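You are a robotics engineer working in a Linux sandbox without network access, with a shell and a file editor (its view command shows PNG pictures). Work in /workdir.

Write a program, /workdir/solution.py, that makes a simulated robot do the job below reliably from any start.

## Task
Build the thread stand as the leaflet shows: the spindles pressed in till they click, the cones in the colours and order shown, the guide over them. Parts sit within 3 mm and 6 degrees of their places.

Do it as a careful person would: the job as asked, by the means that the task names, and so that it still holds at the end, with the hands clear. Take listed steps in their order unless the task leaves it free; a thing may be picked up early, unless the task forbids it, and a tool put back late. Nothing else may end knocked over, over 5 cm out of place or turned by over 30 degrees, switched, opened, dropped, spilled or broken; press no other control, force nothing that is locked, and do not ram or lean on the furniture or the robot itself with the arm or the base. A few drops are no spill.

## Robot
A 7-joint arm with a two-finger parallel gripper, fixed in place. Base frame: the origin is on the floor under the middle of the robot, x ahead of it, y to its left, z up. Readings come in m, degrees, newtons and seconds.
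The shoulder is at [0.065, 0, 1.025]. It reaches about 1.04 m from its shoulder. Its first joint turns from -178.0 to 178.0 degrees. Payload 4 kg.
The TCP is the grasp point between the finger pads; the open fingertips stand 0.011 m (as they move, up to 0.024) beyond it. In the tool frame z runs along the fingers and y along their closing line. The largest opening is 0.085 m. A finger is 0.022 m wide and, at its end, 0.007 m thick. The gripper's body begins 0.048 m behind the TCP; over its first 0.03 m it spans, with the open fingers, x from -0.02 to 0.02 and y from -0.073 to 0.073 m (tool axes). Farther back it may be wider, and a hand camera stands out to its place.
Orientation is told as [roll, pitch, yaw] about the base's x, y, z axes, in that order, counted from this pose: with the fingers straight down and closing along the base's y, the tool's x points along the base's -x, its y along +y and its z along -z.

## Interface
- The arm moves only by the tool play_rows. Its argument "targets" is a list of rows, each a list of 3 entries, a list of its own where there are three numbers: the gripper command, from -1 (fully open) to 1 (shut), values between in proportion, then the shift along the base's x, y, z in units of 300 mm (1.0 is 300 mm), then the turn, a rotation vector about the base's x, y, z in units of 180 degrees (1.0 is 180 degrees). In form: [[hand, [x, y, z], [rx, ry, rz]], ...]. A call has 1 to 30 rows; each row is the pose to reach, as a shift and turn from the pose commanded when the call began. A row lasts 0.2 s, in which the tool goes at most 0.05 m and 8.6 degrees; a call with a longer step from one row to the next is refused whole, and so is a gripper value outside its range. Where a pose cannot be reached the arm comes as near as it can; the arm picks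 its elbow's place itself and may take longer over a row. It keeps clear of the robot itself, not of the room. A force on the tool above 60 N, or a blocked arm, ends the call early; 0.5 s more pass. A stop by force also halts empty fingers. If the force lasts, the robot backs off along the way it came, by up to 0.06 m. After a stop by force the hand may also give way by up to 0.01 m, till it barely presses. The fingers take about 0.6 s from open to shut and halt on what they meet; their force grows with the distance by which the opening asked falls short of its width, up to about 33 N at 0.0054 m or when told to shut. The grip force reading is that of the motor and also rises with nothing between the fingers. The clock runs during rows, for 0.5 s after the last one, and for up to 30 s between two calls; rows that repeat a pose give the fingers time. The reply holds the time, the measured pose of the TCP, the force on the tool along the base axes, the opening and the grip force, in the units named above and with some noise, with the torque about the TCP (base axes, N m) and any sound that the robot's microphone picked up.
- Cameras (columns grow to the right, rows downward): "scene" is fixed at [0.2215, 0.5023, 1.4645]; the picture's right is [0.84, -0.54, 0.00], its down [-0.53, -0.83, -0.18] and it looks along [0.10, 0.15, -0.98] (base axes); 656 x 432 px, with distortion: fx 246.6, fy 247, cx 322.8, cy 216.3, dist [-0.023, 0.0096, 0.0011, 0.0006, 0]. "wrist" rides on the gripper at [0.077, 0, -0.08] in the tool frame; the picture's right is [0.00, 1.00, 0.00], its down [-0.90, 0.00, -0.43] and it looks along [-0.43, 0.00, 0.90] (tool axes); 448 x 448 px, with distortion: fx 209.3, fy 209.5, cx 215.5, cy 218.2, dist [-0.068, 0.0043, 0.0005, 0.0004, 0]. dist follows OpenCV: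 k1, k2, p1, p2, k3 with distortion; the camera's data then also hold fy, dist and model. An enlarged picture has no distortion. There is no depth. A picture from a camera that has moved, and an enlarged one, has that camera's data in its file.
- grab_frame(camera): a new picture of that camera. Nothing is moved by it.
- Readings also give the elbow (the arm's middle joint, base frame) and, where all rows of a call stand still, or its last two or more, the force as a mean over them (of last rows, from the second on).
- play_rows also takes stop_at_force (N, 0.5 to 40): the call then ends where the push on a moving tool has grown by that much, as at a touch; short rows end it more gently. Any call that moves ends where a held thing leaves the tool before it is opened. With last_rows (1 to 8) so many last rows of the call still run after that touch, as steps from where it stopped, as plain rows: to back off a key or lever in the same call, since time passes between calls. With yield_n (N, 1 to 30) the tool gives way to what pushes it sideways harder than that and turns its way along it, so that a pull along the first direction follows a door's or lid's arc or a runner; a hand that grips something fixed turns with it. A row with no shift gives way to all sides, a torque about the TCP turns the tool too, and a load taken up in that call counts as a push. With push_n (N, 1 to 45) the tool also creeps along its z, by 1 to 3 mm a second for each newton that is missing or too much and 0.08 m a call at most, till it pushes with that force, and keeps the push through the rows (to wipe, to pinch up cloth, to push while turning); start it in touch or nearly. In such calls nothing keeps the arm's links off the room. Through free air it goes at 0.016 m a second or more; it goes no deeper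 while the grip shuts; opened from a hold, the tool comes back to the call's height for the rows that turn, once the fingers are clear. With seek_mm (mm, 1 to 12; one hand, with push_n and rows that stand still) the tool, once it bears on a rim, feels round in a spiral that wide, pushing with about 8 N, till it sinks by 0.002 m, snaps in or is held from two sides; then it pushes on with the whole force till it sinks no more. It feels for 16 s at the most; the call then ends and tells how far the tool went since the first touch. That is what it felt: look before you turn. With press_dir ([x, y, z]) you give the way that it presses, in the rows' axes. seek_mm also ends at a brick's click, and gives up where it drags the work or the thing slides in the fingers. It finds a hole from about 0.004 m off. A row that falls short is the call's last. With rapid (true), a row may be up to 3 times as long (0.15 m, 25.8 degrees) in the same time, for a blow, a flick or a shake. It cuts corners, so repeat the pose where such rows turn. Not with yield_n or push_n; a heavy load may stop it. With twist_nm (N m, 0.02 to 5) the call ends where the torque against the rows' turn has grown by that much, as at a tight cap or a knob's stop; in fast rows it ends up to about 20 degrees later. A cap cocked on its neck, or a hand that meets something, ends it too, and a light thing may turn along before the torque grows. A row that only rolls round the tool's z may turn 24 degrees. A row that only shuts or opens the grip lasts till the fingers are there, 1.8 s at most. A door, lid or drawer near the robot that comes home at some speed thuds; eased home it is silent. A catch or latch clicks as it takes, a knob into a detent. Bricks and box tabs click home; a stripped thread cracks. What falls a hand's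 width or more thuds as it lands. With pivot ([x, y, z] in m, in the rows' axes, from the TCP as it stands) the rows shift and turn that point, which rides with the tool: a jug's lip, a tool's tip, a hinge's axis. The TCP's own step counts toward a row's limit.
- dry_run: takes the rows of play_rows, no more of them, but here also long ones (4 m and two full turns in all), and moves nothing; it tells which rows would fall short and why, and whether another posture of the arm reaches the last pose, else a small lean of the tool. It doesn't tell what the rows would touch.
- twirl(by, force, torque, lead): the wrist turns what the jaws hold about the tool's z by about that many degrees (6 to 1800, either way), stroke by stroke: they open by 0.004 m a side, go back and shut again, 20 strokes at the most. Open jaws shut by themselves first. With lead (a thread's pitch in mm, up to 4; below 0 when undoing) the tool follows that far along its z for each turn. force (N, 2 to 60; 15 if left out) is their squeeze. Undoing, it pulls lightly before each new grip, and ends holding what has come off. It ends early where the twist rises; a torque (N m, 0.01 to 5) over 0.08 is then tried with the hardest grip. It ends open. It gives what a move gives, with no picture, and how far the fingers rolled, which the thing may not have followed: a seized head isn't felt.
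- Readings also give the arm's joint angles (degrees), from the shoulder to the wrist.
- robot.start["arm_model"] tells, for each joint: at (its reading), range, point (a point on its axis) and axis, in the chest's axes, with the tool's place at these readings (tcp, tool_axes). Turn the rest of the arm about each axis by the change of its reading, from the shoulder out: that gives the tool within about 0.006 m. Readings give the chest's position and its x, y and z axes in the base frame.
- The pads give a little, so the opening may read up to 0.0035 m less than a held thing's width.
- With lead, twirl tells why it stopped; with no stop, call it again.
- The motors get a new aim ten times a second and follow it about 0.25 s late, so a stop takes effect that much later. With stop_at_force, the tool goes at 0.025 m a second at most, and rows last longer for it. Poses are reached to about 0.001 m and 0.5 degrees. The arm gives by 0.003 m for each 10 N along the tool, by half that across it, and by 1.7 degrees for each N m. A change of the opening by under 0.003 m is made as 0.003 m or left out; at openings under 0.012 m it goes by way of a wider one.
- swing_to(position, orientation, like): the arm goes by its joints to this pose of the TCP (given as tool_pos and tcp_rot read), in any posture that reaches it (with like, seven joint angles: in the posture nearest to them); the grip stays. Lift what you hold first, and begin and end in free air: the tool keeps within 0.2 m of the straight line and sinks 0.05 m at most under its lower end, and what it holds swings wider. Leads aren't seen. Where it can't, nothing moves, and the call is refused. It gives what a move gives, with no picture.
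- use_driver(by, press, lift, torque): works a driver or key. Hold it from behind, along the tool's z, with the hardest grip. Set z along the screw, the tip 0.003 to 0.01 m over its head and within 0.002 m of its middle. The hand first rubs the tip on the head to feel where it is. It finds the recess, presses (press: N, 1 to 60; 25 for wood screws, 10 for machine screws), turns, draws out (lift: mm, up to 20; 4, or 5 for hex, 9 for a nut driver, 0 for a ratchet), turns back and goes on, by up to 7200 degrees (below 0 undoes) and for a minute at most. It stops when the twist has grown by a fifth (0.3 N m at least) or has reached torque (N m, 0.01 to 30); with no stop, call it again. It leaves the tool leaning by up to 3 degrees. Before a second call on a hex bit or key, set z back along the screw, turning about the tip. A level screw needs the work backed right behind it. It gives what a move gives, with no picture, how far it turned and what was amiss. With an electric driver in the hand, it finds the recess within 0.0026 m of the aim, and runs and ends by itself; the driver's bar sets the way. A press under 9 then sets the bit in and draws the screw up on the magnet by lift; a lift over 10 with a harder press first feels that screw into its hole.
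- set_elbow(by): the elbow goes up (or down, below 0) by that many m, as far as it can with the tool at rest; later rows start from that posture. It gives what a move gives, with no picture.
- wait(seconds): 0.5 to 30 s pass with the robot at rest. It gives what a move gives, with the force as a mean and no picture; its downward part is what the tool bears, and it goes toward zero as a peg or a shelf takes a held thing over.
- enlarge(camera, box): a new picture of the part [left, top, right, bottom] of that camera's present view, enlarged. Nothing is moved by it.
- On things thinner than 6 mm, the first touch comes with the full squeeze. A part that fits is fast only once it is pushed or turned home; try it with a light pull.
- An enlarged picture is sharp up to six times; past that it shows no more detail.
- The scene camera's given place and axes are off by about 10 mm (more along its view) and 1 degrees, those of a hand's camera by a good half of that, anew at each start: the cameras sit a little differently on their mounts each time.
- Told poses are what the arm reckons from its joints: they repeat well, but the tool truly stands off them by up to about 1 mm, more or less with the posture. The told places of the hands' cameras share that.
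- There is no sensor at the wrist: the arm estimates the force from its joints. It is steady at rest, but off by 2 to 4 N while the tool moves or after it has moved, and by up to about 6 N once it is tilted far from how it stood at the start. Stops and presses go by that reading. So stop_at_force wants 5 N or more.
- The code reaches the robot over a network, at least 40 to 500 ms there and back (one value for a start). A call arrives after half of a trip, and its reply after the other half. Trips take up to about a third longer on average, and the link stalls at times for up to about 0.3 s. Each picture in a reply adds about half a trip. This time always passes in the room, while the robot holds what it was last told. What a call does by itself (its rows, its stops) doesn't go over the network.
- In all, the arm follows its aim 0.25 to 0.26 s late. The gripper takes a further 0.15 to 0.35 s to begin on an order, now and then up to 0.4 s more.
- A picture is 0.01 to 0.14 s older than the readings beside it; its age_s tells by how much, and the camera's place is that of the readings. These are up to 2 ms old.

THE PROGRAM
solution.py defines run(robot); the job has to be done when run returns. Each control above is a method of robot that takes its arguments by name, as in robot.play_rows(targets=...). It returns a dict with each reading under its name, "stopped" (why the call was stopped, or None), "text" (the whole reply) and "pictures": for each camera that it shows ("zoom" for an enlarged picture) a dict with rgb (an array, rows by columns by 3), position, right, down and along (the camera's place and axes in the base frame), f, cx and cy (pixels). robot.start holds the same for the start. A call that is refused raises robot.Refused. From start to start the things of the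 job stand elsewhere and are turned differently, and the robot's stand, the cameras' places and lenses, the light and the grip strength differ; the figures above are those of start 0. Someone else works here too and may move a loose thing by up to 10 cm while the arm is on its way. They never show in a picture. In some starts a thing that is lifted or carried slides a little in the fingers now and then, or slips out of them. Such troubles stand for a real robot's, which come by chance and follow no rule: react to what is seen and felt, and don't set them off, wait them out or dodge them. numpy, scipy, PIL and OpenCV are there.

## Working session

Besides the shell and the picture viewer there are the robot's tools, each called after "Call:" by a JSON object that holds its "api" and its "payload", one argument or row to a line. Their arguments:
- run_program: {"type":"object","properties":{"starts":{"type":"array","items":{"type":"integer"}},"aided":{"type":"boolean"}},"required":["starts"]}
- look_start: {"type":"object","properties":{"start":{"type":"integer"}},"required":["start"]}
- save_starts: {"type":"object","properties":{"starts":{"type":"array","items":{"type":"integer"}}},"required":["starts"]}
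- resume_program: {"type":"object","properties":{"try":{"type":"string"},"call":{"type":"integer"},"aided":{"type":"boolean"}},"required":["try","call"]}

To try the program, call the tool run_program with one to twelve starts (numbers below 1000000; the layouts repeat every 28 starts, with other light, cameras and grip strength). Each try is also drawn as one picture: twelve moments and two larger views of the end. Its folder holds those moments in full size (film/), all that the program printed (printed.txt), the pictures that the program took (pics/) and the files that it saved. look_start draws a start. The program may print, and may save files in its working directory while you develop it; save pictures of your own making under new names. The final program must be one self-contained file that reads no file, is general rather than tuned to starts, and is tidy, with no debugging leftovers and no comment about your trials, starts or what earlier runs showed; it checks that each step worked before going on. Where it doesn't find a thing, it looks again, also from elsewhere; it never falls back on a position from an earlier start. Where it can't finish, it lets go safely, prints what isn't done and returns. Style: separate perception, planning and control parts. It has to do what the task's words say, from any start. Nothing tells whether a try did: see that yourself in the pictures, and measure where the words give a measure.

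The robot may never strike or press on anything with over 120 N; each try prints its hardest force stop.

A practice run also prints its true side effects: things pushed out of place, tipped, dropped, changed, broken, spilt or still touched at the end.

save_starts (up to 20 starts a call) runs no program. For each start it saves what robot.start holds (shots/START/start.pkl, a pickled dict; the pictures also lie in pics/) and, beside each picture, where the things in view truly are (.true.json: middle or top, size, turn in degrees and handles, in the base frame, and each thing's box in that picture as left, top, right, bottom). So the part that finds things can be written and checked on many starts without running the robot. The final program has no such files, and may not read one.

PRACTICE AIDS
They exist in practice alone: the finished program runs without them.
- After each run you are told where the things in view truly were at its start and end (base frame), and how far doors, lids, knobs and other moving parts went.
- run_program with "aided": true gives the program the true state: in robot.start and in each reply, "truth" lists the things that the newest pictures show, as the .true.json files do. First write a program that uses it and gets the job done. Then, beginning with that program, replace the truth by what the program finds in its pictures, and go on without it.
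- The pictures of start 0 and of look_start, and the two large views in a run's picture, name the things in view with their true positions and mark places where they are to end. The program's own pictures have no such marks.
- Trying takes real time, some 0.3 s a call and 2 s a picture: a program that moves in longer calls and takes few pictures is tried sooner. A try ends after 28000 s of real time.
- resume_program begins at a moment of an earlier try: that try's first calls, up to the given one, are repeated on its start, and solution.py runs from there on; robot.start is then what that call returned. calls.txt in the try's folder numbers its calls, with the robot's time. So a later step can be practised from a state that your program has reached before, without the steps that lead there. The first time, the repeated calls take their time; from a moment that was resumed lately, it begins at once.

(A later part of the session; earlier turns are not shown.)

```bash
cd /workdir && cat src/e_planning.py
```

```text
from d_search import *  # LINK

# ======================================================================================================
# Planning
# ======================================================================================================

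DOWNWARD = np.diag([1.0, -1.0, -1.0])    # tool axes with the fingers down and the camera toward +x
ROW_SHIFT, ROW_TURN = 46 * MM, 8.4 * DEG # longest step of a row
HOVER = 70 * MM                          # how far the hand stands back along its fingers to look at a part
LIFT = 45 * MM                           # straight rise after taking a part, and height of arrival over its place
GAP = 12 * MM                            # room kept in transit
CRUISE = 125 * MM                        # least height over the board in transit: above any loose part
OPEN_TO_LEAVE = 13                       # opening beyond a part's width, mm
# Ways to come at a part: opening beyond its width, level offset to the side (mm), skew (degrees), and a demerit.
CENTRED = [(20, 0, 0, 0), (13, 0, 0, 0.6), (7, 0, 0, 1.1)]
OFF_CENTRE = [(25, offset, 0, 1.0) for offset in (9, -9)]
ASKEW = [(opening, offset, skew, 1.8) for opening, offset in ((13, 0), (25, 9), (25, -9)) for skew in (7, -7)]
POLE = np.array([-0.072, 0.15])          # the upright on the robot's stand, which the arm has to keep away from


class Kinematics:
    """The arm's joints, after the model that the robot gives."""

    def __init__(self, start):
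        model = start["arm_model"]
        chest = pose(start["chest position"], np.transpose(start["chest axes"]))
        self.zero, self.limits = np.radians(model["at"]), np.radians(model["range"])
        self.limits[3, 0] += 10 * DEG
        self.points, self.axes = apply(chest, model["point"]), unit(np.array(model["axis"]) @ chest[:3, :3].T)
        self.tool = chest @ pose(model["tcp"], np.transpose(model["tool_axes"]))
        self.shoulder = self.points[1]
        self.upper, self.fore, self.hand = np.linalg.norm(
            np.diff([*self.points[1::2], self.tool[:3, 3]], axis=0), axis=1)

    def forward(self, joints):
        """The tool's pose, and a point and the direction of each joint's axis."""
        turns = turn(self.axes * (joints - self.zero)[:, None])
        steps = pose(self.points - (turns @ self.points[..., None])[..., 0], turns)
        links = np.array(list(itertools.accumulate(steps, np.matmul)))
        points, axes = (links[:, :3, :3] @ np.stack([self.points, self.axes])[..., None])[..., 0]
        return links[-1] @ self.tool, points + links[:, :3, 3], axes

    def toward(self, joints, target):
        """The least change of the joints that brings the tool to a nearby target, to first order."""
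        tool, points, axes = self.forward(joints)
        rates = np.c_[np.cross(axes, tool[:3, 3] - points), 0.3 * axes].T
        error = np.r_[target[:3, 3] - tool[:3, 3], 0.3 * turn_between(tool, target)]
        return rates.T @ np.linalg.solve(rates @ rates.T + 1e-5 * np.eye(6), error)

    def follow(self, joints, tools):
        """The joints along closely spaced tool poses; None if they come near a limit or have to swerve."""
        path, least = [], np.minimum(self.freedom(joints) - 0.1, 1)
        for tool in tools:
            step = self.toward(joints, tool)
            joints = joints + step
            joints = joints + self.toward(joints, tool)
            if (self.freedom(joints) < least).any() or np.abs(step).max() > 28 * DEG:
                return None
            path.append(joints)

    def freedom(self, joints):
        """How far each joint is from its limits and the links from the pole; 1 is just enough."""
        points = self.forward(joints)[1]
        from_pole = np.linalg.norm(np.linspace(points[[1, 3]], points[[3, 5]], 6)[..., :2] - POLE, axis=-1).min()
        from_limits = np.minimum(joints - self.limits[:, 0], self.limits[:, 1] - joints)
        return np.r_[from_limits / (6 * DEG), (from_pole - 115 * MM) / (22 * MM)]

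    def posture(self, tool):
        """Joints for a tool pose with the elbow high and swung away from the pole."""
        way = tool[:3, 3] - self.shoulder
        joints = np.r_[np.arctan2(way[1], way[0]) - 40 * DEG, np.radians([24, -52, 90, 20, 60, 0])]
        path = self.follow(joints, self.sweep([self.forward(joints)[0], tool]))
        return None if path is None else path[-1]

    def links(self, joints):
        """Balls (x, y, z, radius) along the forearm and the upper arm's lower end."""
        points = self.forward(joints)[1]
        return np.c_[points[3] + (points[5] - points[3]) * np.linspace(0, 1, 6)[:, None], np.full(6, 60 * MM)]

    def bearing(self, tools):
        """Tool poses as place, lean of the fingers from straight down (x, y), and the camera's heading, unwrapped
        such that a blend of two bearings never rolls the camera past the robot, where the last joint ends."""
        way = tools[..., :3, 2]
        lean = unit(np.cross(-UP, way)) * angle_between(-UP, way)[..., None]
        front = (turn(-lean) @ tools[..., :3, :1])[..., 0]
        out = tools[..., :3, 3] - self.shoulder
        outward = np.arctan2(out[..., 1], out[..., 0])
        roll = (np.arctan2(front[..., 1], front[..., 0]) - outward + np.pi) % (2 * np.pi) - np.pi
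        return np.concatenate([tools[..., :3, 3], lean[..., :2], (outward + roll)[..., None]], axis=-1), roll

    def sweep(self, stops, eased=False, pace=1.0):
        """Tool poses, a row apart, through the given ones (the first left out); eased ones start and end gently."""
        poses = []
        for a, b in itertools.pairwise(self.bearing(np.array(stops))[0]):
            angle = np.linalg.norm((b - a)[3:]) * np.sqrt(1 + max(np.hypot(*a[3:5]), np.hypot(*b[3:5])) / 2)
            rows = max(np.linalg.norm((b - a)[:3]) / (ROW_SHIFT * pace), angle / ROW_TURN)
            count = int(np.ceil(1.5 * rows + 0.6 if eased else rows + 1e-6))
            shares = np.arange(1, count + 1)[:, None] / count
            mix = a + (b - a) * (shares ** 2 * (3 - 2 * shares) if eased else shares)
            poses.append(pose(mix[:, :3], turn(mix[:, 3:] * (1, 1, 0)) @ turn(mix[:, 3:] * UP) @ DOWNWARD))
        return np.concatenate(poses)

    def strain(self, tools):
        """How awkward tool poses are for the arm: about 0 at ease, 1 and more near its limits, infinite beyond."""
        ray = tools[..., :3, 3] - self.hand * tools[..., :3, 2] - self.shoulder
        reach = np.linalg.norm(ray, axis=-1)
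        dip = np.arccos(np.clip((self.fore ** 2 + reach ** 2 - self.upper ** 2) / (2 * self.fore * reach), -1, 1))
        forearm = (turn(unit(np.cross(UP, ray)) * dip[..., None]) @ ray[..., None])[..., 0]
        bend, roll = angle_between(forearm, tools[..., :3, 2]), np.abs(self.bearing(tools)[1])
        full, from_pole = self.upper + self.fore, np.linalg.norm((self.shoulder + ray)[..., :2] - POLE, axis=-1)
        shares = np.stack([(reach - 0.88 * full) / (0.105 * full), (0.40 - reach) / 0.12, (bend / DEG - 80) / 30,
                           (0.30 - np.hypot(ray[..., 0], ray[..., 1])) / 0.14, (roll / DEG - 60) / 108,
                           (0.19 - from_pole) / 0.05])
        cost = 1.5 * (np.maximum(shares, 0) ** 2).sum(0) + np.maximum(1 - bend / (25 * DEG), 0) + 0.1 * roll
        return np.where(shares.max(0) < 1, cost, np.inf)


def lowest(balls, frames):
    """For each frame, the height of the lowest point of its balls."""
    return (apply(frames, balls[:, :3])[..., 2] - balls[:, 3]).min(-1)


@dataclass
class Load:
    """What moves with the tool: the hand at an opening (mm), and perhaps a part at a pose in the tool's frame."""
    width: float
    part: Part = None
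    held: np.ndarray = None

    @property
    def balls(self):
        balls = hand_shape(int(round(self.width))).balls
        if self.part is None:
            return balls
        carried = self.part.kind.shape.balls
        return np.vstack([balls, np.c_[apply(self.held, carried[:, :3]), carried[:, 3]]])


@dataclass
class Grip:
    """A way to hold a part: the tool's pose in the part's frame, the part's width there (mm), and a demerit."""
    tool: np.ndarray
    width: float
    cost: float = 0.0


@lru_cache(maxsize=None)
def grips_for(kind):
    """All grips in which nothing but the pads touches the part, the best first."""
    grips = []
    tilts = kind.tilt + np.r_[-210:-20:12, -18:19:6, 28:99:10, 102:135:4]
    for (height, width, demerit), tilt, bite in itertools.product(kind.holds, tilts * DEG, kind.bites):
        sine, cosine = max(abs(np.sin(tilt)), 1e-6), abs(np.cos(tilt))
        overlap = min(12, (bite - 11 * cosine) / sine)
        if abs(tilt) > 155 * DEG or bite < 8 * sine * cosine or overlap < -9 or (overlap == 12 and bite < 12):
            continue
        axes, shallow = turn(-EY * tilt) @ DOWNWARD, (kind.bites[0] - bite) / np.ptp(kind.bites)
        cost = abs(tilt / DEG - kind.tilt) / 25 + (tilt < -10 * DEG) + demerit + 4.5 * shallow ** 2
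        for side in (90, 270) if kind.turns == 1 else (90,):
            tool = turn_about_z(side * DEG) @ raised(pose(UP * height * MM, axes), (overlap - fingertip(width)) * MM)
            if clearance(hand_shape(width + 4).balls, tool, [(kind.shape, np.eye(4))]) > 0.4 * MM:
                grips.append(Grip(tool, width, cost))
    return sorted(grips, key=lambda grip: grip.cost)


def likenesses(kind, either_end=False, steps=24):
    """The turns in its own frame after which a part looks the same; so many steps if it is round."""
    count = kind.turns or steps
    turns = turn_about_z(np.arange(count) * 2 * np.pi / count)
    if either_end and kind.reversible:
        return np.concatenate([turns, pose(2 * kind.shape.middle, turn(EX * np.pi)) @ turns])
    return turns


@dataclass
class Transfer:
    """A way to bring a part to a seat.

    opening: the width to come with beyond the part's (mm); lift: the first, straight rise; take, leave: tool poses.
    """
    part: Part
    seat: Seat
    grip: Grip
    opening: float
    lift: float
    take: np.ndarray
    leave: np.ndarray
    cost: float

    @property
    def load(self):
        return Load(self.grip.width, self.part, inverse(self.grip.tool))


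class Planner:
    """Chooses grips, viewpoints and ways for the arm among the known things."""

    def __init__(self, kinematics, world):
        self.arm, self.world = kinematics, world
        column, pole = Shape(lathe([(0, 130), (1085, 130)])), Shape(lathe([(0, 25), (2000, 25)]))
        self.robot_body = [(column, np.eye(4)), (pole, pose([*POLE, 0]))]
        self.failed = []    # tool poses at which something went wrong, since a part was last seated
        self.parked = 0     # how many parts have been parked since then

    def obstacles(self, *without):
        return self.world.bodies(*without) + self.world.unknown() + self.robot_body

    def wariness(self, tools):
        """A demerit for tool poses that are close to ones that failed."""
        gaps = [np.c_[(tools - failed)[:, :3, 3] / (30 * MM), turn_between(failed, tools) / (20 * DEG)]
                for failed in self.failed]
        return sum(4 * np.exp(-(gap ** 2).sum(1)) for gap in gaps)

    def hub(self):
        """A tool pose high over the table, and the arm's best posture there."""
        out = unit((apply(self.world.base, BOARD.centre) - self.arm.shoulder) * (1, 1, 0))
        place = (self.arm.shoulder + 0.48 * out) * (1, 1, 0) + UP * (self.world.base[2, 3] + 360 * MM)
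        tool = pose(place, axes_from(-UP, out))
        return tool, self.arm.posture(tool)

    def is_aloft(self, tool):
        """Whether the empty hand has room enough round it for a move by the joints."""
        return clearance(Load(85).balls, tool, self.world.bodies(), 2 * HOVER) > HOVER

    def route(self, joints, start, goal, load):
        """A free way from one tool pose to another, as its stops and the joints at its end; None if there is none."""
        bodies, balls = self.obstacles(load.part), load.balls
        at_ends = min(clearance(balls, np.array([start, goal]), bodies).min() - 1.5 * MM, GAP)
        far = np.linalg.norm((goal - start)[:2, 3]) > 80 * MM
        for stops in self.detours(start, goal, balls):
            sweeps = [self.arm.sweep(pair, pace=0.35) for pair in itertools.pairwise(stops)]
            level = np.concatenate(sweeps[1:-1] or sweeps)
            if far and lowest(balls, level).min() < self.world.base[2, 3] + CRUISE:
                continue
            if (clearance(balls, level, bodies).min() < (GAP if far else at_ends)
                    or clearance(balls, np.concatenate([sweeps[0], sweeps[-1]]), bodies).min() < at_ends):
                continue
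            path = self.follow(joints, stops)
            if path is not None:
                return stops[1:], path[-1]
        return None

    def detours(self, start, goal, balls):
        """Ways to try: straight, then up, across and down with the balls ever higher, with or without a bend."""
        yield [start, goal]
        middle = self.arm.sweep([start, goal], pace=0.2)
        tools = np.array([start, middle[len(middle) // 2], goal])
        bottoms = lowest(balls, tools)
        outward = unit((tools[1, :3, 3] - self.arm.shoulder) * (1, 1, 0)) * 110 * MM
        bends = (None, np.zeros(3), self.world.base[:3, 1] * -70 * MM, outward, -outward)
        for rise, k in sorted(itertools.product(np.r_[0:120:20, 120:330:40] * MM, range(len(bends))),
                              key=lambda way: way[0] + min(way[1], 2) * 35 * MM):
            over = shifted(tools, np.outer(bottoms[::2].max() + rise - bottoms, UP))
            stops = [start, over[0], *([shifted(over[1], bends[k])] if k else []), over[2], goal]
            if np.isfinite(self.arm.strain(np.array(stops[1:-1]))).all() or rise == 0:
                yield stops

    def follow(self, joints, stops):
        """The joints along straight moves through the stops, if the arm gets there with its links clear."""
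        path = self.arm.follow(joints, self.arm.sweep(stops))
        if path is None:
            return None
        links = np.vstack([self.arm.links(joints) for joints in path[::-2]])
        return path if clearance(links, np.eye(4), self.world.bodies() + self.world.unknown()) > GAP else None

    def viewpoints(self, aim, eye, roll, mount):
        """Tool poses, best first, from which the camera looks at a point from about the given place.

        roll: wished heading of the camera's side of the hand, counted from the way out from the robot.
        mount: the camera's pose in the tool's frame.
        """
        swerves = np.array(list(itertools.product(np.r_[-36:37:12] * DEG, repeat=2)))
        swerves, spins, scales = (np.array(a) for a in zip(*itertools.product(
            swerves, np.arange(18) * 20 * DEG, (1.0, 0.85, 1.15))))
        axes = axes_from(aim - eye, EX) @ turn(np.c_[swerves, 0 * spins]) @ turn(spins[:, None] * UP)
        places = aim - axes[..., 2] * np.linalg.norm(aim - eye) * scales[:, None]
        tools = pose(places, axes @ turn(EX * -13 * DEG)) @ inverse(mount)
        cost = (self.arm.strain(tools) + (swerves ** 2).sum(1) / (18 * DEG) ** 2 + 5 * np.abs(scales - 1)
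                + ((self.arm.bearing(tools)[1] - roll) / (40 * DEG)) ** 2 + self.wariness(tools))
        tools = tools[np.argsort(cost)[:min(200, np.isfinite(cost).sum())]]
        if not len(tools):
            return tools
        return tools[clearance(Load(85).balls, tools, self.obstacles()) > 1.5 * GAP]

    def sights(self, load, leave, seat, view_from):
        """Two tool poses, apart from each other and near the seat's mouth, that show it beside the held part."""
        mouth = self.world.mouth_of(seat) + heading(np.arange(8) * np.pi / 4) * 8 * MM
        back = unit((mouth.mean(0) - view_from(leave).eye) * (1, 1, 0))
        axes = np.array([np.cross(UP, back), back, UP]) * MM
        chosen = []
        for side in (1, -1):
            offsets = np.array(list(itertools.product(side * np.r_[20, 10, 0, 32], np.r_[0:61:12], (14, 28, 42))))
            tools = shifted(leave, UP * seat.entry + offsets @ axes)
            room = clearance(load.balls, tools, self.obstacles(load.part))
            cost = np.abs(offsets - (20 * side, 0, 0)) @ (1.5, 1, 0.7) + 1e3 * (room < 8 * MM)
            cost += 1e3 * np.isinf(self.arm.strain(tools))
            for k, tool in enumerate(tools):
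                covers = [(load.part.kind.shape, tool @ load.held)]
                cost[k] += 150 * (1 - view_from(tool).shows(mouth, covers).mean())
            chosen.append(tools[cost.argmin()] if cost.min() < 1e3 else shifted(leave, UP * (seat.entry + GAP)))
        return chosen

    def stances(self, tools, width, opening, lift, part):
        """A demerit for each tool pose at which to take or leave a part (infinite: impossible).

        The hand has to come and go along its fingers at the opening, and to rise by `lift` while it holds.
        """
        backed = np.stack([raised(tools, -back) for back in np.linspace(0, HOVER, 4)], axis=1)
        lifted = np.stack([shifted(tools, UP * lift * share) for share in (0, 0.15, 0.5, 1)], axis=1)
        cost = np.max([self.arm.strain(poses) for poses in (tools, backed[:, -1], lifted[:, -1])], axis=0)
        cost += self.wariness(tools)
        for bodies, wanted, weight in ((self.world.fixtures(), 4 * MM, 0.6),
                                       (self.world.things(part) + self.robot_body, 12 * MM, 5.0)):
            for hand, poses in ((Load(width + opening), backed), (Load(width), lifted)):
                left = np.flatnonzero(np.isfinite(cost))
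                if len(left):
                    room = clearance(hand.balls, poses[left], bodies, wanted).min(1)
                    tight = (1 - room / wanted) ** 2 + 10 * np.maximum(0.25 - room / wanted, 0)
                    cost[left] += np.where(room > 0.5 * MM, weight * tight, np.inf)
        return cost

    def takings(self, grip, part, lift):
        """The best ways to take a part by a grip, as (demerit, tool pose, opening).

        A lying part may be taken off centre: the closing fingers then push it clear of its neighbours.
        """
        lying = bool(abs(part.pose[2, 2]) < 0.3)
        centred = part.pose @ likenesses(part.kind, either_end=True, steps=48 if lying else 24) @ grip.tool
        centred = centred[(np.abs(centred[:, 2, 1]) < 0.55) & np.isfinite(self.arm.strain(centred))]
        if not len(centred):
            return []
        openings, offsets, skews, demerits = np.transpose(CENTRED + (OFF_CENTRE + ASKEW * (part.kind is CONES)) * lying)
        pads, aside = between_pads(centred), pose(np.outer(offsets, EY) * MM) @ turn_about_z(skews * DEG)
        tools = pads @ aside[:, None] @ inverse(pads) @ centred
        costs = demerits[:, None] + [self.stances(poses, grip.width, opening, lift, part)
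                                     for poses, opening in zip(tools, openings)]
        best = costs.argmin(0)
        return [(costs[best[k], k], tools[best[k], k], openings[best[k]])
                for k in np.argsort(costs.min(0))[:4] if np.isfinite(costs[best[k], k])]

    def leavings(self, grip, part, seat):
        """The best ways to leave a part, held by a grip, in a seat, as (demerit, tool pose)."""
        tools = self.world.place_of(seat) @ likenesses(part.kind) @ grip.tool
        costs = self.stances(tools, grip.width, OPEN_TO_LEAVE, seat.entry + LIFT, part)
        return [(costs[k], tools[k]) for k in np.argsort(costs)[:6] if np.isfinite(costs[k])]

    def pressings(self, part):
        """Tool poses, the best first, at which the shut fingertips stand on the top of an upright part."""
        top = pose(UP * part.kind.shape.high[2])
        tips = [raised(top @ pose(axes=turn(-EY * tilt * DEG) @ DOWNWARD), -fingertip(0) * MM) for tilt in (0, 7, 14)]
        tools = part.pose @ likenesses(part.kind) @ np.array(tips)[:, None]
        costs = [self.stances(poses, 0, 0, 0, part) + k for k, poses in enumerate(tools)]
        return tools.reshape(-1, 4, 4)[np.argsort(np.ravel(costs))[:np.isfinite(costs).sum()]]

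    def swing(self, start, goal):
        return np.linalg.norm(np.diff(self.arm.bearing(np.array([start, goal]))[0][:, 3:], axis=0))

    def transfers(self, parts, seats, slack=0.8):
        """Ways to bring any of the parts, which are of one kind, to a seat for its colour, the best first."""
        found, lifts = [], [LIFT + self.world.sunk(part.kind, part.pose) for part in parts]
        for grip in grips_for(parts[0].kind):
            if len(found) > 30 and grip.cost > min(way.cost for way in found) + slack:
                break
            leavings = {}
            for part, lift in zip(parts, lifts):
                for (take_cost, take, opening), seat in itertools.product(self.takings(grip, part, lift), seats):
                    if not seat.takes(part):
                        continue
                    if seat not in leavings:
                        leavings[seat] = self.leavings(grip, part, seat)[:3]
                    found += [Transfer(part, seat, grip, opening, lift, take, leave,
                                       grip.cost + take_cost + leave_cost + 0.15 * self.swing(take, leave))
                              for leave_cost, leave in leavings[seat]]
        return sorted(found, key=lambda way: way.cost)

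    def parking(self, part, place):
        return Seat(part.kind, part.colour, inverse(self.world.base) @ place, GAP + self.world.sunk(part.kind, place))

    def parkings(self, part):
        """Free, level places on the board for a part, in each way that it can rest, as seats."""
        xs, ys = np.meshgrid(*(np.arange(low + 30 * MM, high, 25 * MM) for low, high in BOARD.corners[[0, -1], :2].T))
        spots = apply(self.world.base, np.c_[xs.ravel(), ys.ravel(), 0 * xs.ravel()])
        bodies = self.world.things(part) + [(FITTINGS, self.world.base), (BASE, self.world.base)]
        shape, places = part.kind.shape, []
        for tilt in part.kind.parks:
            for yaw in np.arange(8 if tilt % 180 or part.kind.turns else 1) * 45 * DEG:
                frames = pose(spots) @ turn_about_z(yaw) @ rest_pattern(part.kind, tilt)[0]
                corners = apply(inverse(self.world.base) @ frames, shape.corners) - BOARD.centre
                inland = (BOARD.half - np.abs(corners))[..., :2].min((1, 2))
                room = np.minimum(clearance(shape.balls, frames, bodies, 80 * MM), 2 * inland + 10 * MM)
                for _ in range(2 if tilt % 180 else 5):
                    if room.max() > 12 * MM:
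                        places.append(frames[room.argmax()])
                        room[np.linalg.norm(spots - spots[room.argmax()], axis=1) < 90 * MM] = 0
        return [self.parking(part, place) for place in places]

    def preparations(self, part, seats):
        """Ways to park a part, or a neighbour in its way, after which it is easier to seat; demerits count both."""
        wanted = [other for other in self.world.loose() if self.world.wants(other)]
        bodies = [(part.kind.shape, part.pose)]
        ways = []
        for mover in (other for other in wanted if clearance(other.kind.shape.balls, other.pose, bodies) < 25 * MM):
            onward, resting = {}, mover.pose
            for way in self.transfers([mover], self.parkings(mover), slack=2.0):
                if way.seat not in onward and len(onward) < 14:
                    mover.pose = self.world.place_of(way.seat)
                    onward[way.seat] = min((then.cost for then in self.transfers([part], seats)), default=np.inf)
                    mover.pose = resting
                way.cost += onward.get(way.seat, np.inf) + 2 * self.parked
                ways += [way] if np.isfinite(way.cost) else []
        return ways

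    def options(self, parts, seats):
        """What to do next for the seats: direct transfers, and preparations where those are awkward; the best first."""
        guide = self.world.seats[-1].part
        if guide is not None:   # it bars the way to all other seats
            parts, seats = [guide], self.parkings(guide)
        ways = self.transfers(parts, seats)
        easy = [way for way in ways if way.cost < 7]
        yield from easy[:25]
        yield from sorted(ways[len(easy):] + self.preparations(parts[0], seats), key=lambda way: way.cost)[:60]

    def rehearse(self, joints, tool, way):
        """Whether the arm, from these joints, can carry out the whole of a transfer."""
        hover, lifted = raised(way.take, -HOVER), shifted(way.take, UP * way.lift)
        coming = self.route(joints, tool, hover, Load(way.grip.width + way.opening))
        taking = coming and self.follow(coming[1], [hover, way.take, lifted])
        return taking is not None and self.delivers(taking[-1], lifted, way.leave, way.seat, way.load)

    def delivers(self, joints, tool, leave, seat, load):
        above = shifted(leave, UP * (seat.entry + LIFT))
        going = self.route(joints, tool, above, load)
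        return going is not None and self.follow(going[1], [above, leave, raised(leave, -HOVER)]) is not None

    def delivery(self, joints, tool, load, seats):
        """The best seat for the held part that the arm can serve, and the tool's pose there; None if there is none."""
        grip = Grip(inverse(load.held), load.width)
        ways = [(cost + 1.5 * self.swing(tool, leave), seat, leave)
                for seat in seats for cost, leave in self.leavings(grip, load.part, seat)]
        for _, seat, leave in sorted(ways, key=lambda way: way[0])[:12]:
            if self.delivers(joints, tool, leave, seat, load):
                return seat, leave
        return None

    def aligned(self, tool, load, seat):
        """The tool pose, turned least from the given one, at which the held part sits in a seat."""
        place, now = self.world.place_of(seat), tool @ load.held
        if seat.kind.turns:
            frames = place @ likenesses(seat.kind)
            return frames[np.linalg.norm(turn_between(now, frames), axis=1).argmin()] @ inverse(load.held)
        return pose(place[:3, 3], axes_from(place[:3, 2], now[:3, 0])) @ inverse(load.held)
```

```bash
cd /workdir && cat src/d_search.py
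```

```text
from c_vision import *  # LINK


def find_base(view):
    """The base's pose from one picture, by its colour, its size and its edges; None if it doesn't show."""
    logs = np.log(cv2.GaussianBlur(view.rgb, (0, 0), 1) + 8)
    red, green, blue = np.moveaxis(logs - np.median(logs - logs.mean(-1, keepdims=True), axis=(0, 1)), -1, 0)
    found = []
    for least in (0.12, 0.25):
        teal = (np.minimum(green, blue) - red > least) & (np.abs(blue - green) < 0.22)
        teal = cv2.morphologyEx(teal.astype(np.uint8), cv2.MORPH_OPEN, np.ones((3, 3)))
        blobs = sorted(cv2.findContours(teal, cv2.RETR_EXTERNAL, cv2.CHAIN_APPROX_NONE)[0], key=cv2.contourArea)
        for blob in blobs[-4:]:
            rim = view.on_level(blob[:, 0], view.eye[2] - 1) - view.eye
            middle, sides, angle = cv2.minAreaRect(rim[:, :2].astype(np.float32))
            if not 2.1 * min(sides) < max(sides) < 3.5 * min(sides):
                continue
            top = view.eye + np.r_[middle, -1] * 2 * BASE_PLATE.half[0] / max(sides)
            for yaw in angle + 90 * (sides[1] > sides[0]) + np.array([0, 180]):
                frame = pose(top - UP * BASE_TOP * MM, turn(UP * yaw * DEG))
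                found.append(locate([view], BASE, Guess(frame, (6, 6, 15, 1, 1, 2), frame)))
    frame, borne = max(found, key=lambda entry: entry[1], default=(None, 0))
    return pose(frame[:3, 3], axes_from(UP, frame[:3, 0])) if borne > 0.55 else None


# Colours against white paper: the logs of red over green, of blue over green and of the brightness.
PALETTE = [("wood", 0.17, -0.35, -0.4), ("wood", 0.25, -0.42, -0.9), ("table", -0.15, -0.07, -0.4),
           ("table", -0.17, -0.09, -0.9), ("teal", -0.36, 0.07, -0.35), ("black", 0.02, 0.0, -1.35),
           ("white", 0.02, -0.03, -0.15), ("red", 0.8, -0.1, -1.1), ("yellow", 0.2, -0.8, -0.7),
           ("green", -0.42, -0.36, -1.2), ("blue", -0.24, 0.38, -1.2)]


def colour_names(logs):
    """The palette's nearest name for each colour, given as logs of its share of white."""
    weights = np.array([1, 1, 0.27], np.float32)
    seen = np.stack([logs[..., 0] - logs[..., 1], logs[..., 2] - logs[..., 1], logs.mean(-1)], axis=-1) * weights
    misses = [((seen - np.float32(colour) * weights) ** 2).sum(-1) for _, *colour in PALETTE]
    return np.array([name for name, *_ in PALETTE])[np.argmin(misses, axis=0)]


def find_leaflet(views, base):
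    """The pose of the leaflet that stands behind the base; None if it doesn't show."""
    expected = base @ pose(np.array([30, 100, -4]) * MM)
    frame, borne = locate(views, LEAFLET, Guess(expected, (50, 25, 0.5, 0.1, 0.1, 4), expected))
    return frame if borne > 0.6 else None


def on_leaflet(leaflet, spots):
    return apply(leaflet @ LEAFLET_FACE, np.asarray(spots) * MM)


def paper_white(views, leaflet):
    """The logs of the colour of the leaflet's bare paper."""
    points = on_leaflet(leaflet, [(x, y, 0) for x in range(-200, 201, 10) for y in range(10, 291, 10)])
    logs = np.vstack([view.sample(view.logs, view.project(points[view.shows(points)])) for view in views])
    return np.median(logs[logs.mean(1) > np.median(logs.mean(1))], axis=0)


def read_cone_order(view, leaflet):
    """The cones' colours from left to right in the leaflet's picture of the stand; None if they aren't clear."""
    white = paper_white([view], leaflet)
    patches = np.array(PICTURED_CONES)[:, None] + [(x, y, 0) for x in range(-3, 4) for y in range(-6, 7, 2)]
    readings = []
    for offset in itertools.product(range(-6, 7, 2), (-4, 0, 4), (0,)):
        points = on_leaflet(leaflet, patches + offset)
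        if view.shows(points).all():
            names = colour_names(view.sample(view.logs, view.project(points)) - white)
            shares = np.array([(names == colour).mean(1) for colour in CONE_COLOURS])
            readings.append((shares.max(0).min(), [CONE_COLOURS[i] for i in shares.argmax(0)]))
    clear, order = max(readings, default=(0, []))
    return order if clear > 0.7 and len(set(order)) == len(HOLES) else None


@lru_cache(maxsize=None)
def rest_pattern(kind, tilt):
    """A part lying on the origin at a tilt: its pose, points inside it (the first near its middle), points beside it."""
    shape, axes = kind.shape, turn(EX * tilt * DEG)
    frame = pose(np.r_[-(axes @ shape.middle)[:2], -(shape.corners @ axes[2]).min()], axes)
    cloud = np.random.default_rng(0).uniform(shape.low - 14 * MM, shape.high + 14 * MM, (30000, 3))
    depth = shape.distance(cloud)
    inside = apply(frame, cloud[depth < -1.5 * MM][:200])
    anchor = inside[np.linalg.norm(inside - inside.mean(0), axis=1).argmin()]
    beside = apply(frame, cloud[(6 * MM < depth) & (depth < 14 * MM)][:400])
    back = inverse(frame)
    beside = beside[~shape.hides(apply(back, UP * 10), apply(back, beside - UP * 0.3), 5 * MM)]
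    centred = -anchor * (1, 1, 0)
    return shifted(frame, centred), np.vstack([anchor, inside[:19]]) + centred, beside[:14] + centred


def settled(kind, frame):
    """A measured pose, made upright or flat where it is nearly so."""
    middle, axes = apply(frame, kind.shape.middle), frame[:3, :3]
    faces = np.array([axes[:, 0], -axes[:, 0], axes[:, 1], -axes[:, 1]])
    top = faces[faces[:, 2].argmax()]
    if angle_between(axes[:, 2], UP) < 4 * DEG:
        axes = axes_from(UP, axes[:, 0])
    elif kind.turns == 0:
        axes = axes_from(axes[:, 2], np.cross(UP, axes[:, 2]))
    elif kind.turns == 4 and angle_between(top, UP) < 12 * DEG:
        axes = turn(axes[:, 2] * (np.cross(top, UP) @ axes[:, 2])) @ axes
    return pose(middle - axes @ kind.shape.middle, axes)


class Search:
    """Finds parts that rest on the table, by their colours and then by their edges in a few views."""
    PITCH = 6 * MM

    def __init__(self, views, world):
        self.views, self.world = views, world
        self.names = [colour_names(view.logs - view.camera.white) for view in views]
        xs, ys = np.meshgrid(*(np.arange(low, high, self.PITCH) for low, high in TABLE.corners[[0, -1], :2].T))
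        self.grid = apply(world.table, np.stack([xs, ys, 0 * xs], axis=-1))
        self.grid[..., 2] = world.floor(self.grid) + 3 * MM

    def telling_pixels(self, view, colour):
        """Where a view shows the table, and nothing that is known and could be taken for a part of this colour."""
        columns, rows = np.meshgrid(*(np.arange(3, size, 6) for size in view.size))
        points = view.on_level(np.stack([columns, rows], axis=-1), self.world.table[2, 3] + 2 * MM)
        shown = view.shows(points, self.world.things() + [(BASE, self.world.base)] * (colour == "teal"))
        if colour == "steel":
            shown &= view.earlier is not None
        if colour in ("white", "black", "steel"):
            shown &= TABLE.distance(apply(inverse(self.world.table), points - UP * 20 * MM)) < 0
        shown = cv2.erode(shown.reshape(rows.shape).astype(np.uint8), np.ones((2, 2)))
        return cv2.resize(shown, tuple(view.size), interpolation=cv2.INTER_NEAREST)

    def matches(self, colour):
        """For each view, the pixels that have a colour. Steel mirrors what is round it, and is told by being new."""
        if colour == "steel":
            return [view.novel(self.world.base[2, 3]) for view in self.views]
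        return [names == colour for names in self.names]

    def tints(self, colour):
        """For each view, how much its pixels look like the colour, and which of them count."""
        return [(cv2.GaussianBlur(np.float32(match), (0, 0), 1), self.telling_pixels(view, colour))
                for view, match in zip(self.views, self.matches(colour))]

    def share(self, tints, points):
        """How much the views show a colour at sets of points (along the last axis but one)."""
        total, count = 0, 0.25 * points.shape[-2]
        for view, (tint, telling) in zip(self.views, tints):
            pixels = view.project(points)
            shown = view.sample(telling, pixels) * view.frames(pixels)
            total, count = total + (view.sample(tint, pixels) * shown).sum(-1), count + shown.sum(-1)
        return total / count

    def likely_poses(self, kind, tints, tilt):
        """Poses at one tilt, apart from each other, that the colours speak for, with their scores, the best first."""
        frame, inside, beside = rest_pattern(kind, tilt)
        here = self.share(tints, (self.grid + inside[0])[..., None, :]).ravel()
        count = 60 if kind.turns else 1 if tilt % 180 == 0 else 8 if tilt < 45 else 36
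        spots = self.grid.reshape(-1, 3)[np.argsort(-here)[:min(12000 // count, (here > 0.2).sum())]]
        frames = pose(spots[:, None], turn(np.arange(count)[:, None] * UP * 2 * np.pi / count)).reshape(-1, 4, 4)
        scores = self.share(tints, apply(frames, inside)) - 0.6 * self.share(tints, apply(frames, beside))
        frames, scores = frames[scores > 0.15] @ frame, scores[scores > 0.15]
        ends = apply(frames, kind.shape.middle + np.outer([-1, 1], UP * kind.shape.middle[2]))
        while scores.max(initial=0) > 0:
            best = scores.argmax()
            if self.is_free(kind, frames[best]):
                yield scores[best], frames[best]
            scores = scores * (np.linalg.norm(ends - ends[best], axis=-1).max(1) > 28 * MM)

    def edge_score(self, shape, frame):
        seen = outlines(self.views, shape, frame, [(LEAFLET, self.world.leaflet)])
        near = [line.view.edge_near(line.pixels, line.across, 3 * MM / line.pixel_size) for line in seen]
        return np.concatenate(near).mean() if near else 0

    def is_free(self, kind, frame, overlap=6 * MM):
        return clearance(kind.shape.balls, frame, self.world.things()) > -overlap

    def guesses(self, kind, colour, count):
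        """Where to look closer for so many parts of a kind and colour, each with its colour score."""
        tints = self.tints(colour)
        likely = [(score + self.edge_score(kind.shape, frame) + 0.1 * (tilt == kind.rests[0]), score, frame)
                  for tilt in kind.rests
                  for score, frame in itertools.islice(self.likely_poses(kind, tints, tilt), 4 + 2 * count)]
        for _, score, frame in sorted(likely, key=lambda entry: -entry[0])[:2 + 3 * count]:
            yield score, Guess(frame, (5, 5, 6, 6, 6, 5), apply(frame, kind.shape.middle))

    def accept(self, kind, colour, guesses):
        """Adds to the world the best of the guesses that the views bear out, as long as such parts are missing."""
        found = [(score, *locate(self.views, kind.shape, guess, self.world.bodies()))
                 for score, guess in guesses]
        for _, frame, borne in sorted(found, key=lambda entry: -0.3 * entry[0] - entry[2]):
            shown = support(self.views, kind.shape, frame, self.world.things())[1]
            free = self.is_free(kind, frame, (3 if kind is SPINDLES else 6) * MM)
            if (kind, colour) in self.world.missing() and borne > 0.45 and shown > 0.5 and free:
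                self.world.parts.append(Part(kind, colour, settled(kind, frame)))

    def has_colour(self, part):
        """Whether the views show a part's colour where it stands upright."""
        frame, inside, _ = rest_pattern(part.kind, 0)
        points = apply(part.pose @ inverse(frame), inside)
        seen = np.concatenate([view.sample(match, view.project(points[view.shows(points)]))
                               for view, match in zip(self.views, self.matches(part.colour))])
        return seen.sum() > 0.4 * len(seen)

    def find_in_seats(self):
        """Finds missing parts that stand in their seats."""
        for seat in self.world.next_seats():
            if (seat.kind, seat.colour) in self.world.missing():
                part = Part(seat.kind, seat.colour, self.world.place_of(seat))
                frame, borne = locate_seated(self.views, self.world, part)
                if borne > 0.7 or borne > 0.45 and self.has_colour(part):
                    self.world.parts.append(part)
                    seat.part = part

    def in_rack(self):
        """Where to look closer for spindles in their rack, each place with a score."""
        frames = self.world.base @ pose(np.array(RACK_HOLES) * MM)
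        return [(0.3, Guess(frame, (1, 1, 1, 1, 1, 0.1), frame)) for frame in frames if self.is_free(SPINDLES, frame)]

    def find_missing(self):
        self.find_in_seats()
        for (kind, colour), count in Counter(self.world.missing()).items():
            racked = self.in_rack() if kind is SPINDLES else []
            self.accept(kind, colour, [*self.guesses(kind, colour, count), *racked])
            for view in self.views:
                view.edge_maps.clear()      # they take up much memory


def relocate(views, world, part):
    """Corrects the pose of a part at rest. Returns whether the views show it there or close by."""
    for spread in ((2.5, 2.5, 2, 2, 2, 3), (10, 10, 5, 8, 8, 10)):
        frame, borne = locate(views, part.kind.shape, Guess(part.pose, spread, part.middle), world.bodies(part))
        if borne > 0.5:
            frame = settled(part.kind, frame)
            part.pose = frame if part.kind.turns else pose(frame[:3, 3], axes_from(frame[:3, 2], part.pose[:3, 0]))
            return True
    return False


def vanished(view, world):
    """The loose parts that a view should show well and doesn't."""
    gone = []
    for part in world.loose():
        shape, covers = part.kind.shape, world.bodies(part)
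        if view.pixel_size(part.middle) < 1.6 * MM and support([view], shape, part.pose, covers)[1] > 0.6:
            if locate([view], shape, Guess(part.pose, (3, 3, 2, 1, 1, 2), part.middle), covers)[1] < 0.3:
                gone.append(part)
    return gone


def sway(world, frame):
    """About how far (mm) the play of the stand lets a part at this height stand off its place."""
    return 2 + 12 * (frame - world.base)[2, 3]


def locate_seated(views, world, part):
    """Where the views show a part that has been put into the stand, and how well they do."""
    shape, covers, play = part.kind.shape, world.bodies(part), sway(world, part.pose)
    frame, borne = locate(views, shape, Guess(part.pose, (play, play, 2, 2, 2, 2), part.pose), covers)
    if part.kind is CONES:
        standing = locate(views, shape, Guess(part.pose, (2.5, 2.5, 0.3, 0.2, 0.2, 0.1), part.pose), covers)
        frame, borne = standing if standing[1] > borne - 0.1 else (frame, borne)
    return frame, borne


def sits_right(world, seat, frame, slack):
    """Whether a part at this pose is home in a seat. Only a cone can be home and yet off centre, by the slack (mm)."""
    off = step_of(inverse(world.place_of(seat)) @ frame)
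    limit = slack if seat.kind is CONES else 2.2 * sway(world, frame)
    return np.hypot(*off[:2]) < limit * MM and abs(off[2]) < 4 * MM and np.linalg.norm(off[3:5]) < 7 * DEG


def between_pads(tool):
    """Level axes at the TCP, with y along the fingers' closing line."""
    return pose(tool[..., :3, 3], axes_from(UP, np.cross(tool[..., :3, 1], UP)))


def locate_gripped(views, shape, expected, covers):
    """The pose in the tool's frame of a part that has been gripped and still rests at its expected height."""
    tool, skew = views[-1].tool, 5 if shape is CONE else 1      # the pads don't square up a tapered part
    frame, borne = locate(views, shape, Guess(expected, (1.5, 0.7, 0.3, 1, 2, skew), between_pads(tool)), covers)
    return inverse(tool) @ (frame if borne > 0.45 else expected)


def locate_in_hand(views, shape, held):
    """The pose in the tool's frame of a carried part that was held at the given one; None if it doesn't show.

    The hand's camera can hardly tell a shift along its line of sight, so the part counts as having slid straight
    down or swung about the pads, unless the views clearly speak for something else.
    """
    tool = views[-1].tool
    views, expected, pads = [view.carried(tool) for view in views], tool @ held, between_pads(tool)
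    slides = np.outer(np.arange(-2.5, -18, -2.5), np.r_[UP, 0, 0, 0]) * MM
    frame, borne = locate(views, shape, Guess(expected, (0.25, 0.4, 7, 0.7, 2, 0.7), pads), starts=slides)
    if borne < 0.6:
        swung = locate(views, shape, Guess(expected, (6, 2, 10, 3, 20, 3), pads))
        frame, borne = swung if swung[1] > borne + 0.1 else (frame, borne)
    return inverse(tool) @ frame if borne > 0.45 else None


def track_base(views, world, spread, without=None):
    """Corrects the pose of the base and of what it carries. Returns whether the views show it."""
    frame, borne = locate(views, BASE, Guess(world.base, spread, world.base), world.things(without))
    if borne > 0.45:
        world.move_base(frame)
    return borne > 0.45


def locate_mouth(views, world, seat, held_part):
    """Corrects the pose of whatever bears a seat, from close views of its mouth. Returns whether they show it."""
    if seat.carrier is None:
        return track_base(views, world, (1.5, 1.5, 1.5, 0.05, 0.05, 0.2), held_part)
    carrier = seat.carrier.part
    lean = 1.5 if carrier.kind is MASTS else 0.4
    guess = Guess(carrier.pose, (1.5, 1.5, 1.5, lean, lean, 2), carrier.pose)
    frame, borne = locate(views, carrier.kind.shape, guess, world.bodies(held_part, carrier))
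    if borne > 0.4:
        carrier.pose = frame
    return borne > 0.4
```

```bash
cd /workdir && cat src/b_kit.py
```

```text
from a_geometry import *  # LINK

# ------------------------------------------------------------------------------------------------------
# The kit, its board and the hand (figures in millimetres)
# ------------------------------------------------------------------------------------------------------

# The base's frame: origin under its middle, x along the row of holes, y toward the socket.
HOLES = [(x, -15) for x in (-111, -37, 37, 111)]
SOCKET_Y = 38.4
BASE_TOP = 18
BASE_PLATE = Box((-155, 155), (-55, 55), (0, BASE_TOP))
BASE = Shape([BASE_PLATE, Box((-11.3, 11.3), (SOCKET_Y - 11.3, SOCKET_Y + 11.3), (BASE_TOP, 46))],
             rings=[(x, y, BASE_TOP, 4.5) for x, y in HOLES],
             loops=[rectangle((-155, 155), (-55, 55), BASE_TOP), square(11.3, 45, SOCKET_Y), square(7.3, 46, SOCKET_Y)])

# The job board and what is fixed on it, in the frame of the base that it carries.
BOARD = Box((-340, 340), (-218, 62), (-10, 0))
RACK = Box((173, 327), (15, 39), (0, 22))
RACK_HOLES = [(185.2 + 43 * k, 27, 0) for k in range(4)]
RESTS = ([Box((x - 6, x + 6), (-108, -76), (0, 8)) for x in (-80, 80)] + [Box((-5, 5), (-147, -137), (0, 26))]
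         + [Box((x - 7, x + 7), (-204, -187), (0, 26)) for x in (-75, 75)])
FITTINGS = Shape([RACK, *RESTS])
JOB_BOARD = Shape([BOARD, RACK, *RESTS])
TABLE = Box((-390, 390), (-235, 282), (-40, -10))
TABLE_AND_BEYOND = Shape([Box((-520, 520), (-330, 420), (-60, -10))])
HEADROOM = Shape([Box((-450, 450), (-240, 330), (-10, 290))])

# The leaflet's frame: origin in the middle of its lower edge, y toward its back.
LEAFLET_FACE = pose(axes=turn(EX * 60 * DEG))
LEAFLET = Shape([Box((-210, 210), (0, 299), (-5, 0), LEAFLET_FACE), Box((-210, 210), (0, 193), (-6, 0)),
                 Box((-150, 150), (95, 170), (0, 160))],
                loops=[apply(LEAFLET_FACE, rectangle((-210, 210), (0, 299), 0))])
PICTURED_CONES = [(22, 63, 0), (39, 58, 0), (56, 53, 0), (74, 47, 0)]   # on its face, in the finished stand's picture

SPINDLE = Shape(lathe([(0, 3), (1, 4), (109, 4), (110, 3)]), outlined=lathe([(1, 4), (109, 4)]),
                rings=[(0, 0, 110, 3), (0, 0, 109, 4), (0, 0, 1, 4), (0, 0, 0, 3)])
HOLDER = Shape(lathe([(0, 29.9), (4, 29.9), (4, 16.4), (25, 16.4), (40, 12)]),
               outlined=lathe([(4, 16.4), (25, 16.4), (40, 12)]),
               rings=[(0, 0, 0, 29.9), (0, 0, 4, 29.9), (0, 0, 40, 12), (0, 0, 40, 4.35), (0, 0, 0, 4.35)])
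CONE = Shape(lathe([(0, 20), (6, 20), (6, 24), (10.5, 27.8), (98, 17.3), (102, 13.6), (102, 12.3), (110, 11.6)]),
             outlined=lathe([(10.5, 27.8), (98, 17.3)]),
             rings=[(0, 0, z, r) for z, r in ((110, 11.6), (110, 8.65), (102, 12.4), (10.5, 27.8), (0, 20), (0, 17))])
MAST = Shape([Box((-6, 6), (-6, 6), (1, 239)), Box((-5, 5), (-5, 5), (0, 240))],
             outlined=[Box((-6, 6), (-6, 6), (1, 239))], loops=[square(5, 0), square(5, 240)])
GUIDE_PIECES = [Box((-10.3, 10.3), (-10.3, 10.3), (0, 28)), Box((-6, 6), (-46, -10), (20, 28)),
                Box((-125, 125), (-61.3, -45.3), (20, 28))]
GUIDE = Shape(GUIDE_PIECES, outlined=GUIDE_PIECES, rings=[(x, -53.3, 28.4, r) for x, _ in HOLES for r in (5.6, 2.8)])


def fingertip(width):
    """How far the fingertips stand beyond the TCP at this opening (both in mm)."""
    return np.sqrt(57.5 ** 2 - (width / 2 - 5.7) ** 2) - 33


@lru_cache(maxsize=None)
def hand_shape(width):
    """The gripper, its camera and the wrist in the tool's frame, at an opening in whole millimetres."""
    def link(start, end, half_width, thickness):
        start, end = np.r_[0, start], np.r_[0, end]
        frame = pose(start * MM, axes_from(end - start, EX))
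        ends = (-thickness / 2, np.linalg.norm(end - start) + thickness / 2)
        return Box((-half_width, half_width), (-thickness / 2, thickness / 2), ends, frame)

    tip = fingertip(width)
    knuckle = np.array([width / 2 + 7.5, tip - 44.5])
    swing = 33.3 * DEG - np.arcsin((knuckle[0] - 13.2) / 57.5)
    crank = np.array([30.6, -83.5]) + 31.7 * np.array([np.cos(swing), np.sin(swing)])
    heel = knuckle + (18, -6.5)
    pieces = [Box((-19, 19), (-28, 28), (-62, -48)), Box((-20, 20), (-40, 40), (-80, -60)),
              Box((64, 102), (-15, 15), (-110, -74)), Box((-59, 80), (-16, 16), (-121, -90)),
              Box((-59, -30), (-16, 16), (-108, -78)),
              Box((20, 75), (-46, 46), (-172, -138)), *lathe([(-310, 47), (-135, 47), (-135, 39), (-78, 39)])]
    for side in ((1, 1), (-1, 1)):
        pieces += [Box((-11, 11), sorted([side[0] * width / 2, side[0] * (width / 2 + 7.5)]), (tip - 37.5, tip)),
                   link((knuckle + (1, 25)) * side, (knuckle + (2, 2)) * side, 12, 12),
                   link((knuckle + (5, 11)) * side, heel * side, 13.5, 13),
                   link(heel * side, crank * side, 13.5, 13),
                   link(np.multiply((13.2, -77.5), side), knuckle * side, 19.5, 13),
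                   link(np.multiply((30.6, -83.5), side), crank * side, 12, 16)]
    return Shape(pieces)


@dataclass(eq=False)
class Kind:
    """What all parts of one sort have in common. Their z points up when they are in place."""
    name: str
    shape: Shape
    turns: int              # how many turns about z look alike (0: all of them)
    reversible: bool        # whether either end may be the lower one
    rests: tuple            # tilts about x (degrees) at which it may be found
    parks: tuple            # those at which it can be put down on a flat top
    holds: tuple            # height and width (mm) at which the fingers may take it, each with a demerit
    bites: tuple            # how far the fingertips may pass its axis when they come from the side, mm
    tilt: float             # best angle between the fingers' way and its axis, degrees
    detail: float           # finest pixel that helps to measure it, mm
    clicks: bool = False    # whether it has to be pressed till it clicks


SPINDLES = Kind("spindle", SPINDLE, turns=0, reversible=True, rests=(90, 0, 80, 70), parks=(90,),
                holds=((98, 8, 0),), bites=(20, 2.6), tilt=18, detail=0.12, clicks=True)
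HOLDERS = Kind("cone holder", HOLDER, turns=0, reversible=False, rests=(0, 14, 116, 180), parks=(0, 116),
               holds=((22, 33, 0),), bites=(20, 10), tilt=28, detail=0.25)
CONES = Kind("cone", CONE, turns=0, reversible=False, rests=(0, 97), parks=(0, 97),
             holds=((80, 41, 0), (62, 45, 0.7), (42, 50, 1.5), (22, 55, 2.5)), bites=(20, 15, 9), tilt=20, detail=0.3)
MASTS = Kind("mast", MAST, turns=4, reversible=True, rests=(90,), parks=(90,),
             holds=((140, 12, 0), (152, 12, 0.1), (164, 12, 0.4), (125, 12, 0.4)), bites=(10.5, 4.3), tilt=58, detail=0.2)
GUIDES = Kind("guide", GUIDE, turns=1, reversible=False, rests=(0, 21.4, 180), parks=(21.4, 180),
              holds=((18, 21, 0),), bites=(20, 9), tilt=20, detail=0.3)

CONE_COLOURS = ("red", "yellow", "green", "blue", "white")
KIT = [(MASTS, "white"), (GUIDES, "teal"), *[(HOLDERS, "black")] * 4, *((CONES, colour) for colour in CONE_COLOURS),
       *[(SPINDLES, "steel")] * 4]


@dataclass(eq=False)
class Part:
    kind: Kind
    colour: str
    pose: np.ndarray

    @property
    def middle(self):
        return apply(self.pose, self.kind.shape.middle)


@dataclass(eq=False)
class Seat:
    """A place for a part, relative to the base or to the part that carries it.

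    entry: the part's travel from meeting its counterpart, at the seat's mouth, to sitting home.
    """
    kind: Kind
    colour: str
    offset: np.ndarray
    entry: float
    carrier: "Seat" = None
    part: Part = None
    pressed: bool = False   # whether a part that clicks has been pressed home
    amiss: int = 0          # how often a part has been seen not to sit right in it

    @property
    def name(self):
        return f"{self.colour} {self.kind.name}"

    @property
    def done(self):
        return self.part is not None and (self.pressed or not self.kind.clicks)

    def takes(self, part):
        return (self.kind, self.colour) == (part.kind, part.colour)


def stand_seats(cone_colours):
    """All seats in the order of the leaflet's steps; the colours are those of the cones from left to right."""
    spindles = [Seat(SPINDLES, "steel", pose(np.array([x, y, 5]) * MM), 13 * MM) for x, y in HOLES]
    holders = [Seat(HOLDERS, "black", pose(UP * 13 * MM), 97 * MM, spindle) for spindle in spindles]
    cones = [Seat(CONES, colour, pose(UP * 17 * MM), 93 * MM, spindle) for spindle, colour in zip(spindles, cone_colours)]
    mast = Seat(MASTS, "white", pose(np.array([0, SOCKET_Y, BASE_TOP]) * MM), 28 * MM)
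    return spindles + holders + cones + [mast, Seat(GUIDES, "teal", pose(UP * 220 * MM), 20 * MM, mast)]


@dataclass
class World:
    """What is known of the things on the table. The table's frame is where the base was at first."""
    table: np.ndarray
    base: np.ndarray
    leaflet: np.ndarray = None
    parts: list = field(default_factory=list)
    seats: list = field(default_factory=list)

    def fixtures(self):
        return [(TABLE_AND_BEYOND, self.table), (JOB_BOARD, self.base), (BASE, self.base)]

    def things(self, *without):
        """The leaflet and the parts, as (shape, pose)."""
        leaflet = [] if self.leaflet is None else [(LEAFLET, self.leaflet)]
        return leaflet + [(part.kind.shape, part.pose) for part in self.parts if part not in without]

    def bodies(self, *without):
        return self.fixtures() + self.things(*without)

    def unknown(self):
        """The room that is left for things that haven't been surveyed yet, as (shape, pose)."""
        return [] if self.seats else [(HEADROOM, shifted(self.table, -UP * 160 * MM * (self.leaflet is not None)))]

    def loose(self):
        return [part for part in self.parts if all(seat.part is not part for seat in self.seats)]

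    def next_seats(self):
        """The empty seats of the leaflet's first step that isn't done."""
        empty = [seat for seat in self.seats if seat.part is None]
        return [seat for seat in empty if seat.kind is empty[0].kind]

    def unseat(self, part):
        for seat in self.seats:
            if seat.part is part:
                seat.part, seat.pressed = None, False

    def move_base(self, frame):
        for seat in self.seats:
            if seat.part is not None:
                seat.part.pose = frame @ inverse(self.base) @ seat.part.pose
        self.base = frame

    def wants(self, part):
        """Whether the stand has an empty seat for such a part."""
        return any(seat.part is None and seat.takes(part) for seat in self.seats)

    def place_of(self, seat):
        """A part's pose in a seat; on a carrier that leans, upright under the carrier's top."""
        if seat.carrier is None:
            return self.base @ seat.offset
        mouth = raised(seat.carrier.part.pose @ seat.offset, seat.entry)
        return pose(mouth[:3, 3] - UP * seat.entry, axes_from(UP, mouth[:3, 0]))

    def mouth_of(self, seat):
        return self.place_of(seat)[:3, 3] + UP * seat.entry

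    def sunk(self, kind, frame):
        """How far a part at this pose has to rise to be free of a seat that it stands in."""
        ways_out = [self.mouth_of(seat) - frame[:3, 3] for seat in self.seats
                    if seat.kind is kind and (seat.carrier is None or seat.carrier.part is not None)]
        return max([0] + [way[2] for way in ways_out if np.hypot(*way[:2]) < 12 * MM])

    def missing(self):
        """The parts of the kit whose place is unknown, as (kind, colour)."""
        return list((Counter(KIT) - Counter((part.kind, part.colour) for part in self.parts)).elements())

    def floor(self, points):
        """The height of the table, the board or the base under points."""
        heights = np.zeros(points.shape[:-1])
        for box, frame in ((TABLE, self.table), (BOARD, self.base), (BASE_PLATE, self.base)):
            local = apply(inverse(frame), points) - box.centre
            over = (np.abs(local) < box.half)[..., :2].all(-1) | (box is TABLE)
            heights[over] = frame[2, 3] + box.centre[2] + box.half[2]
        return heights
```

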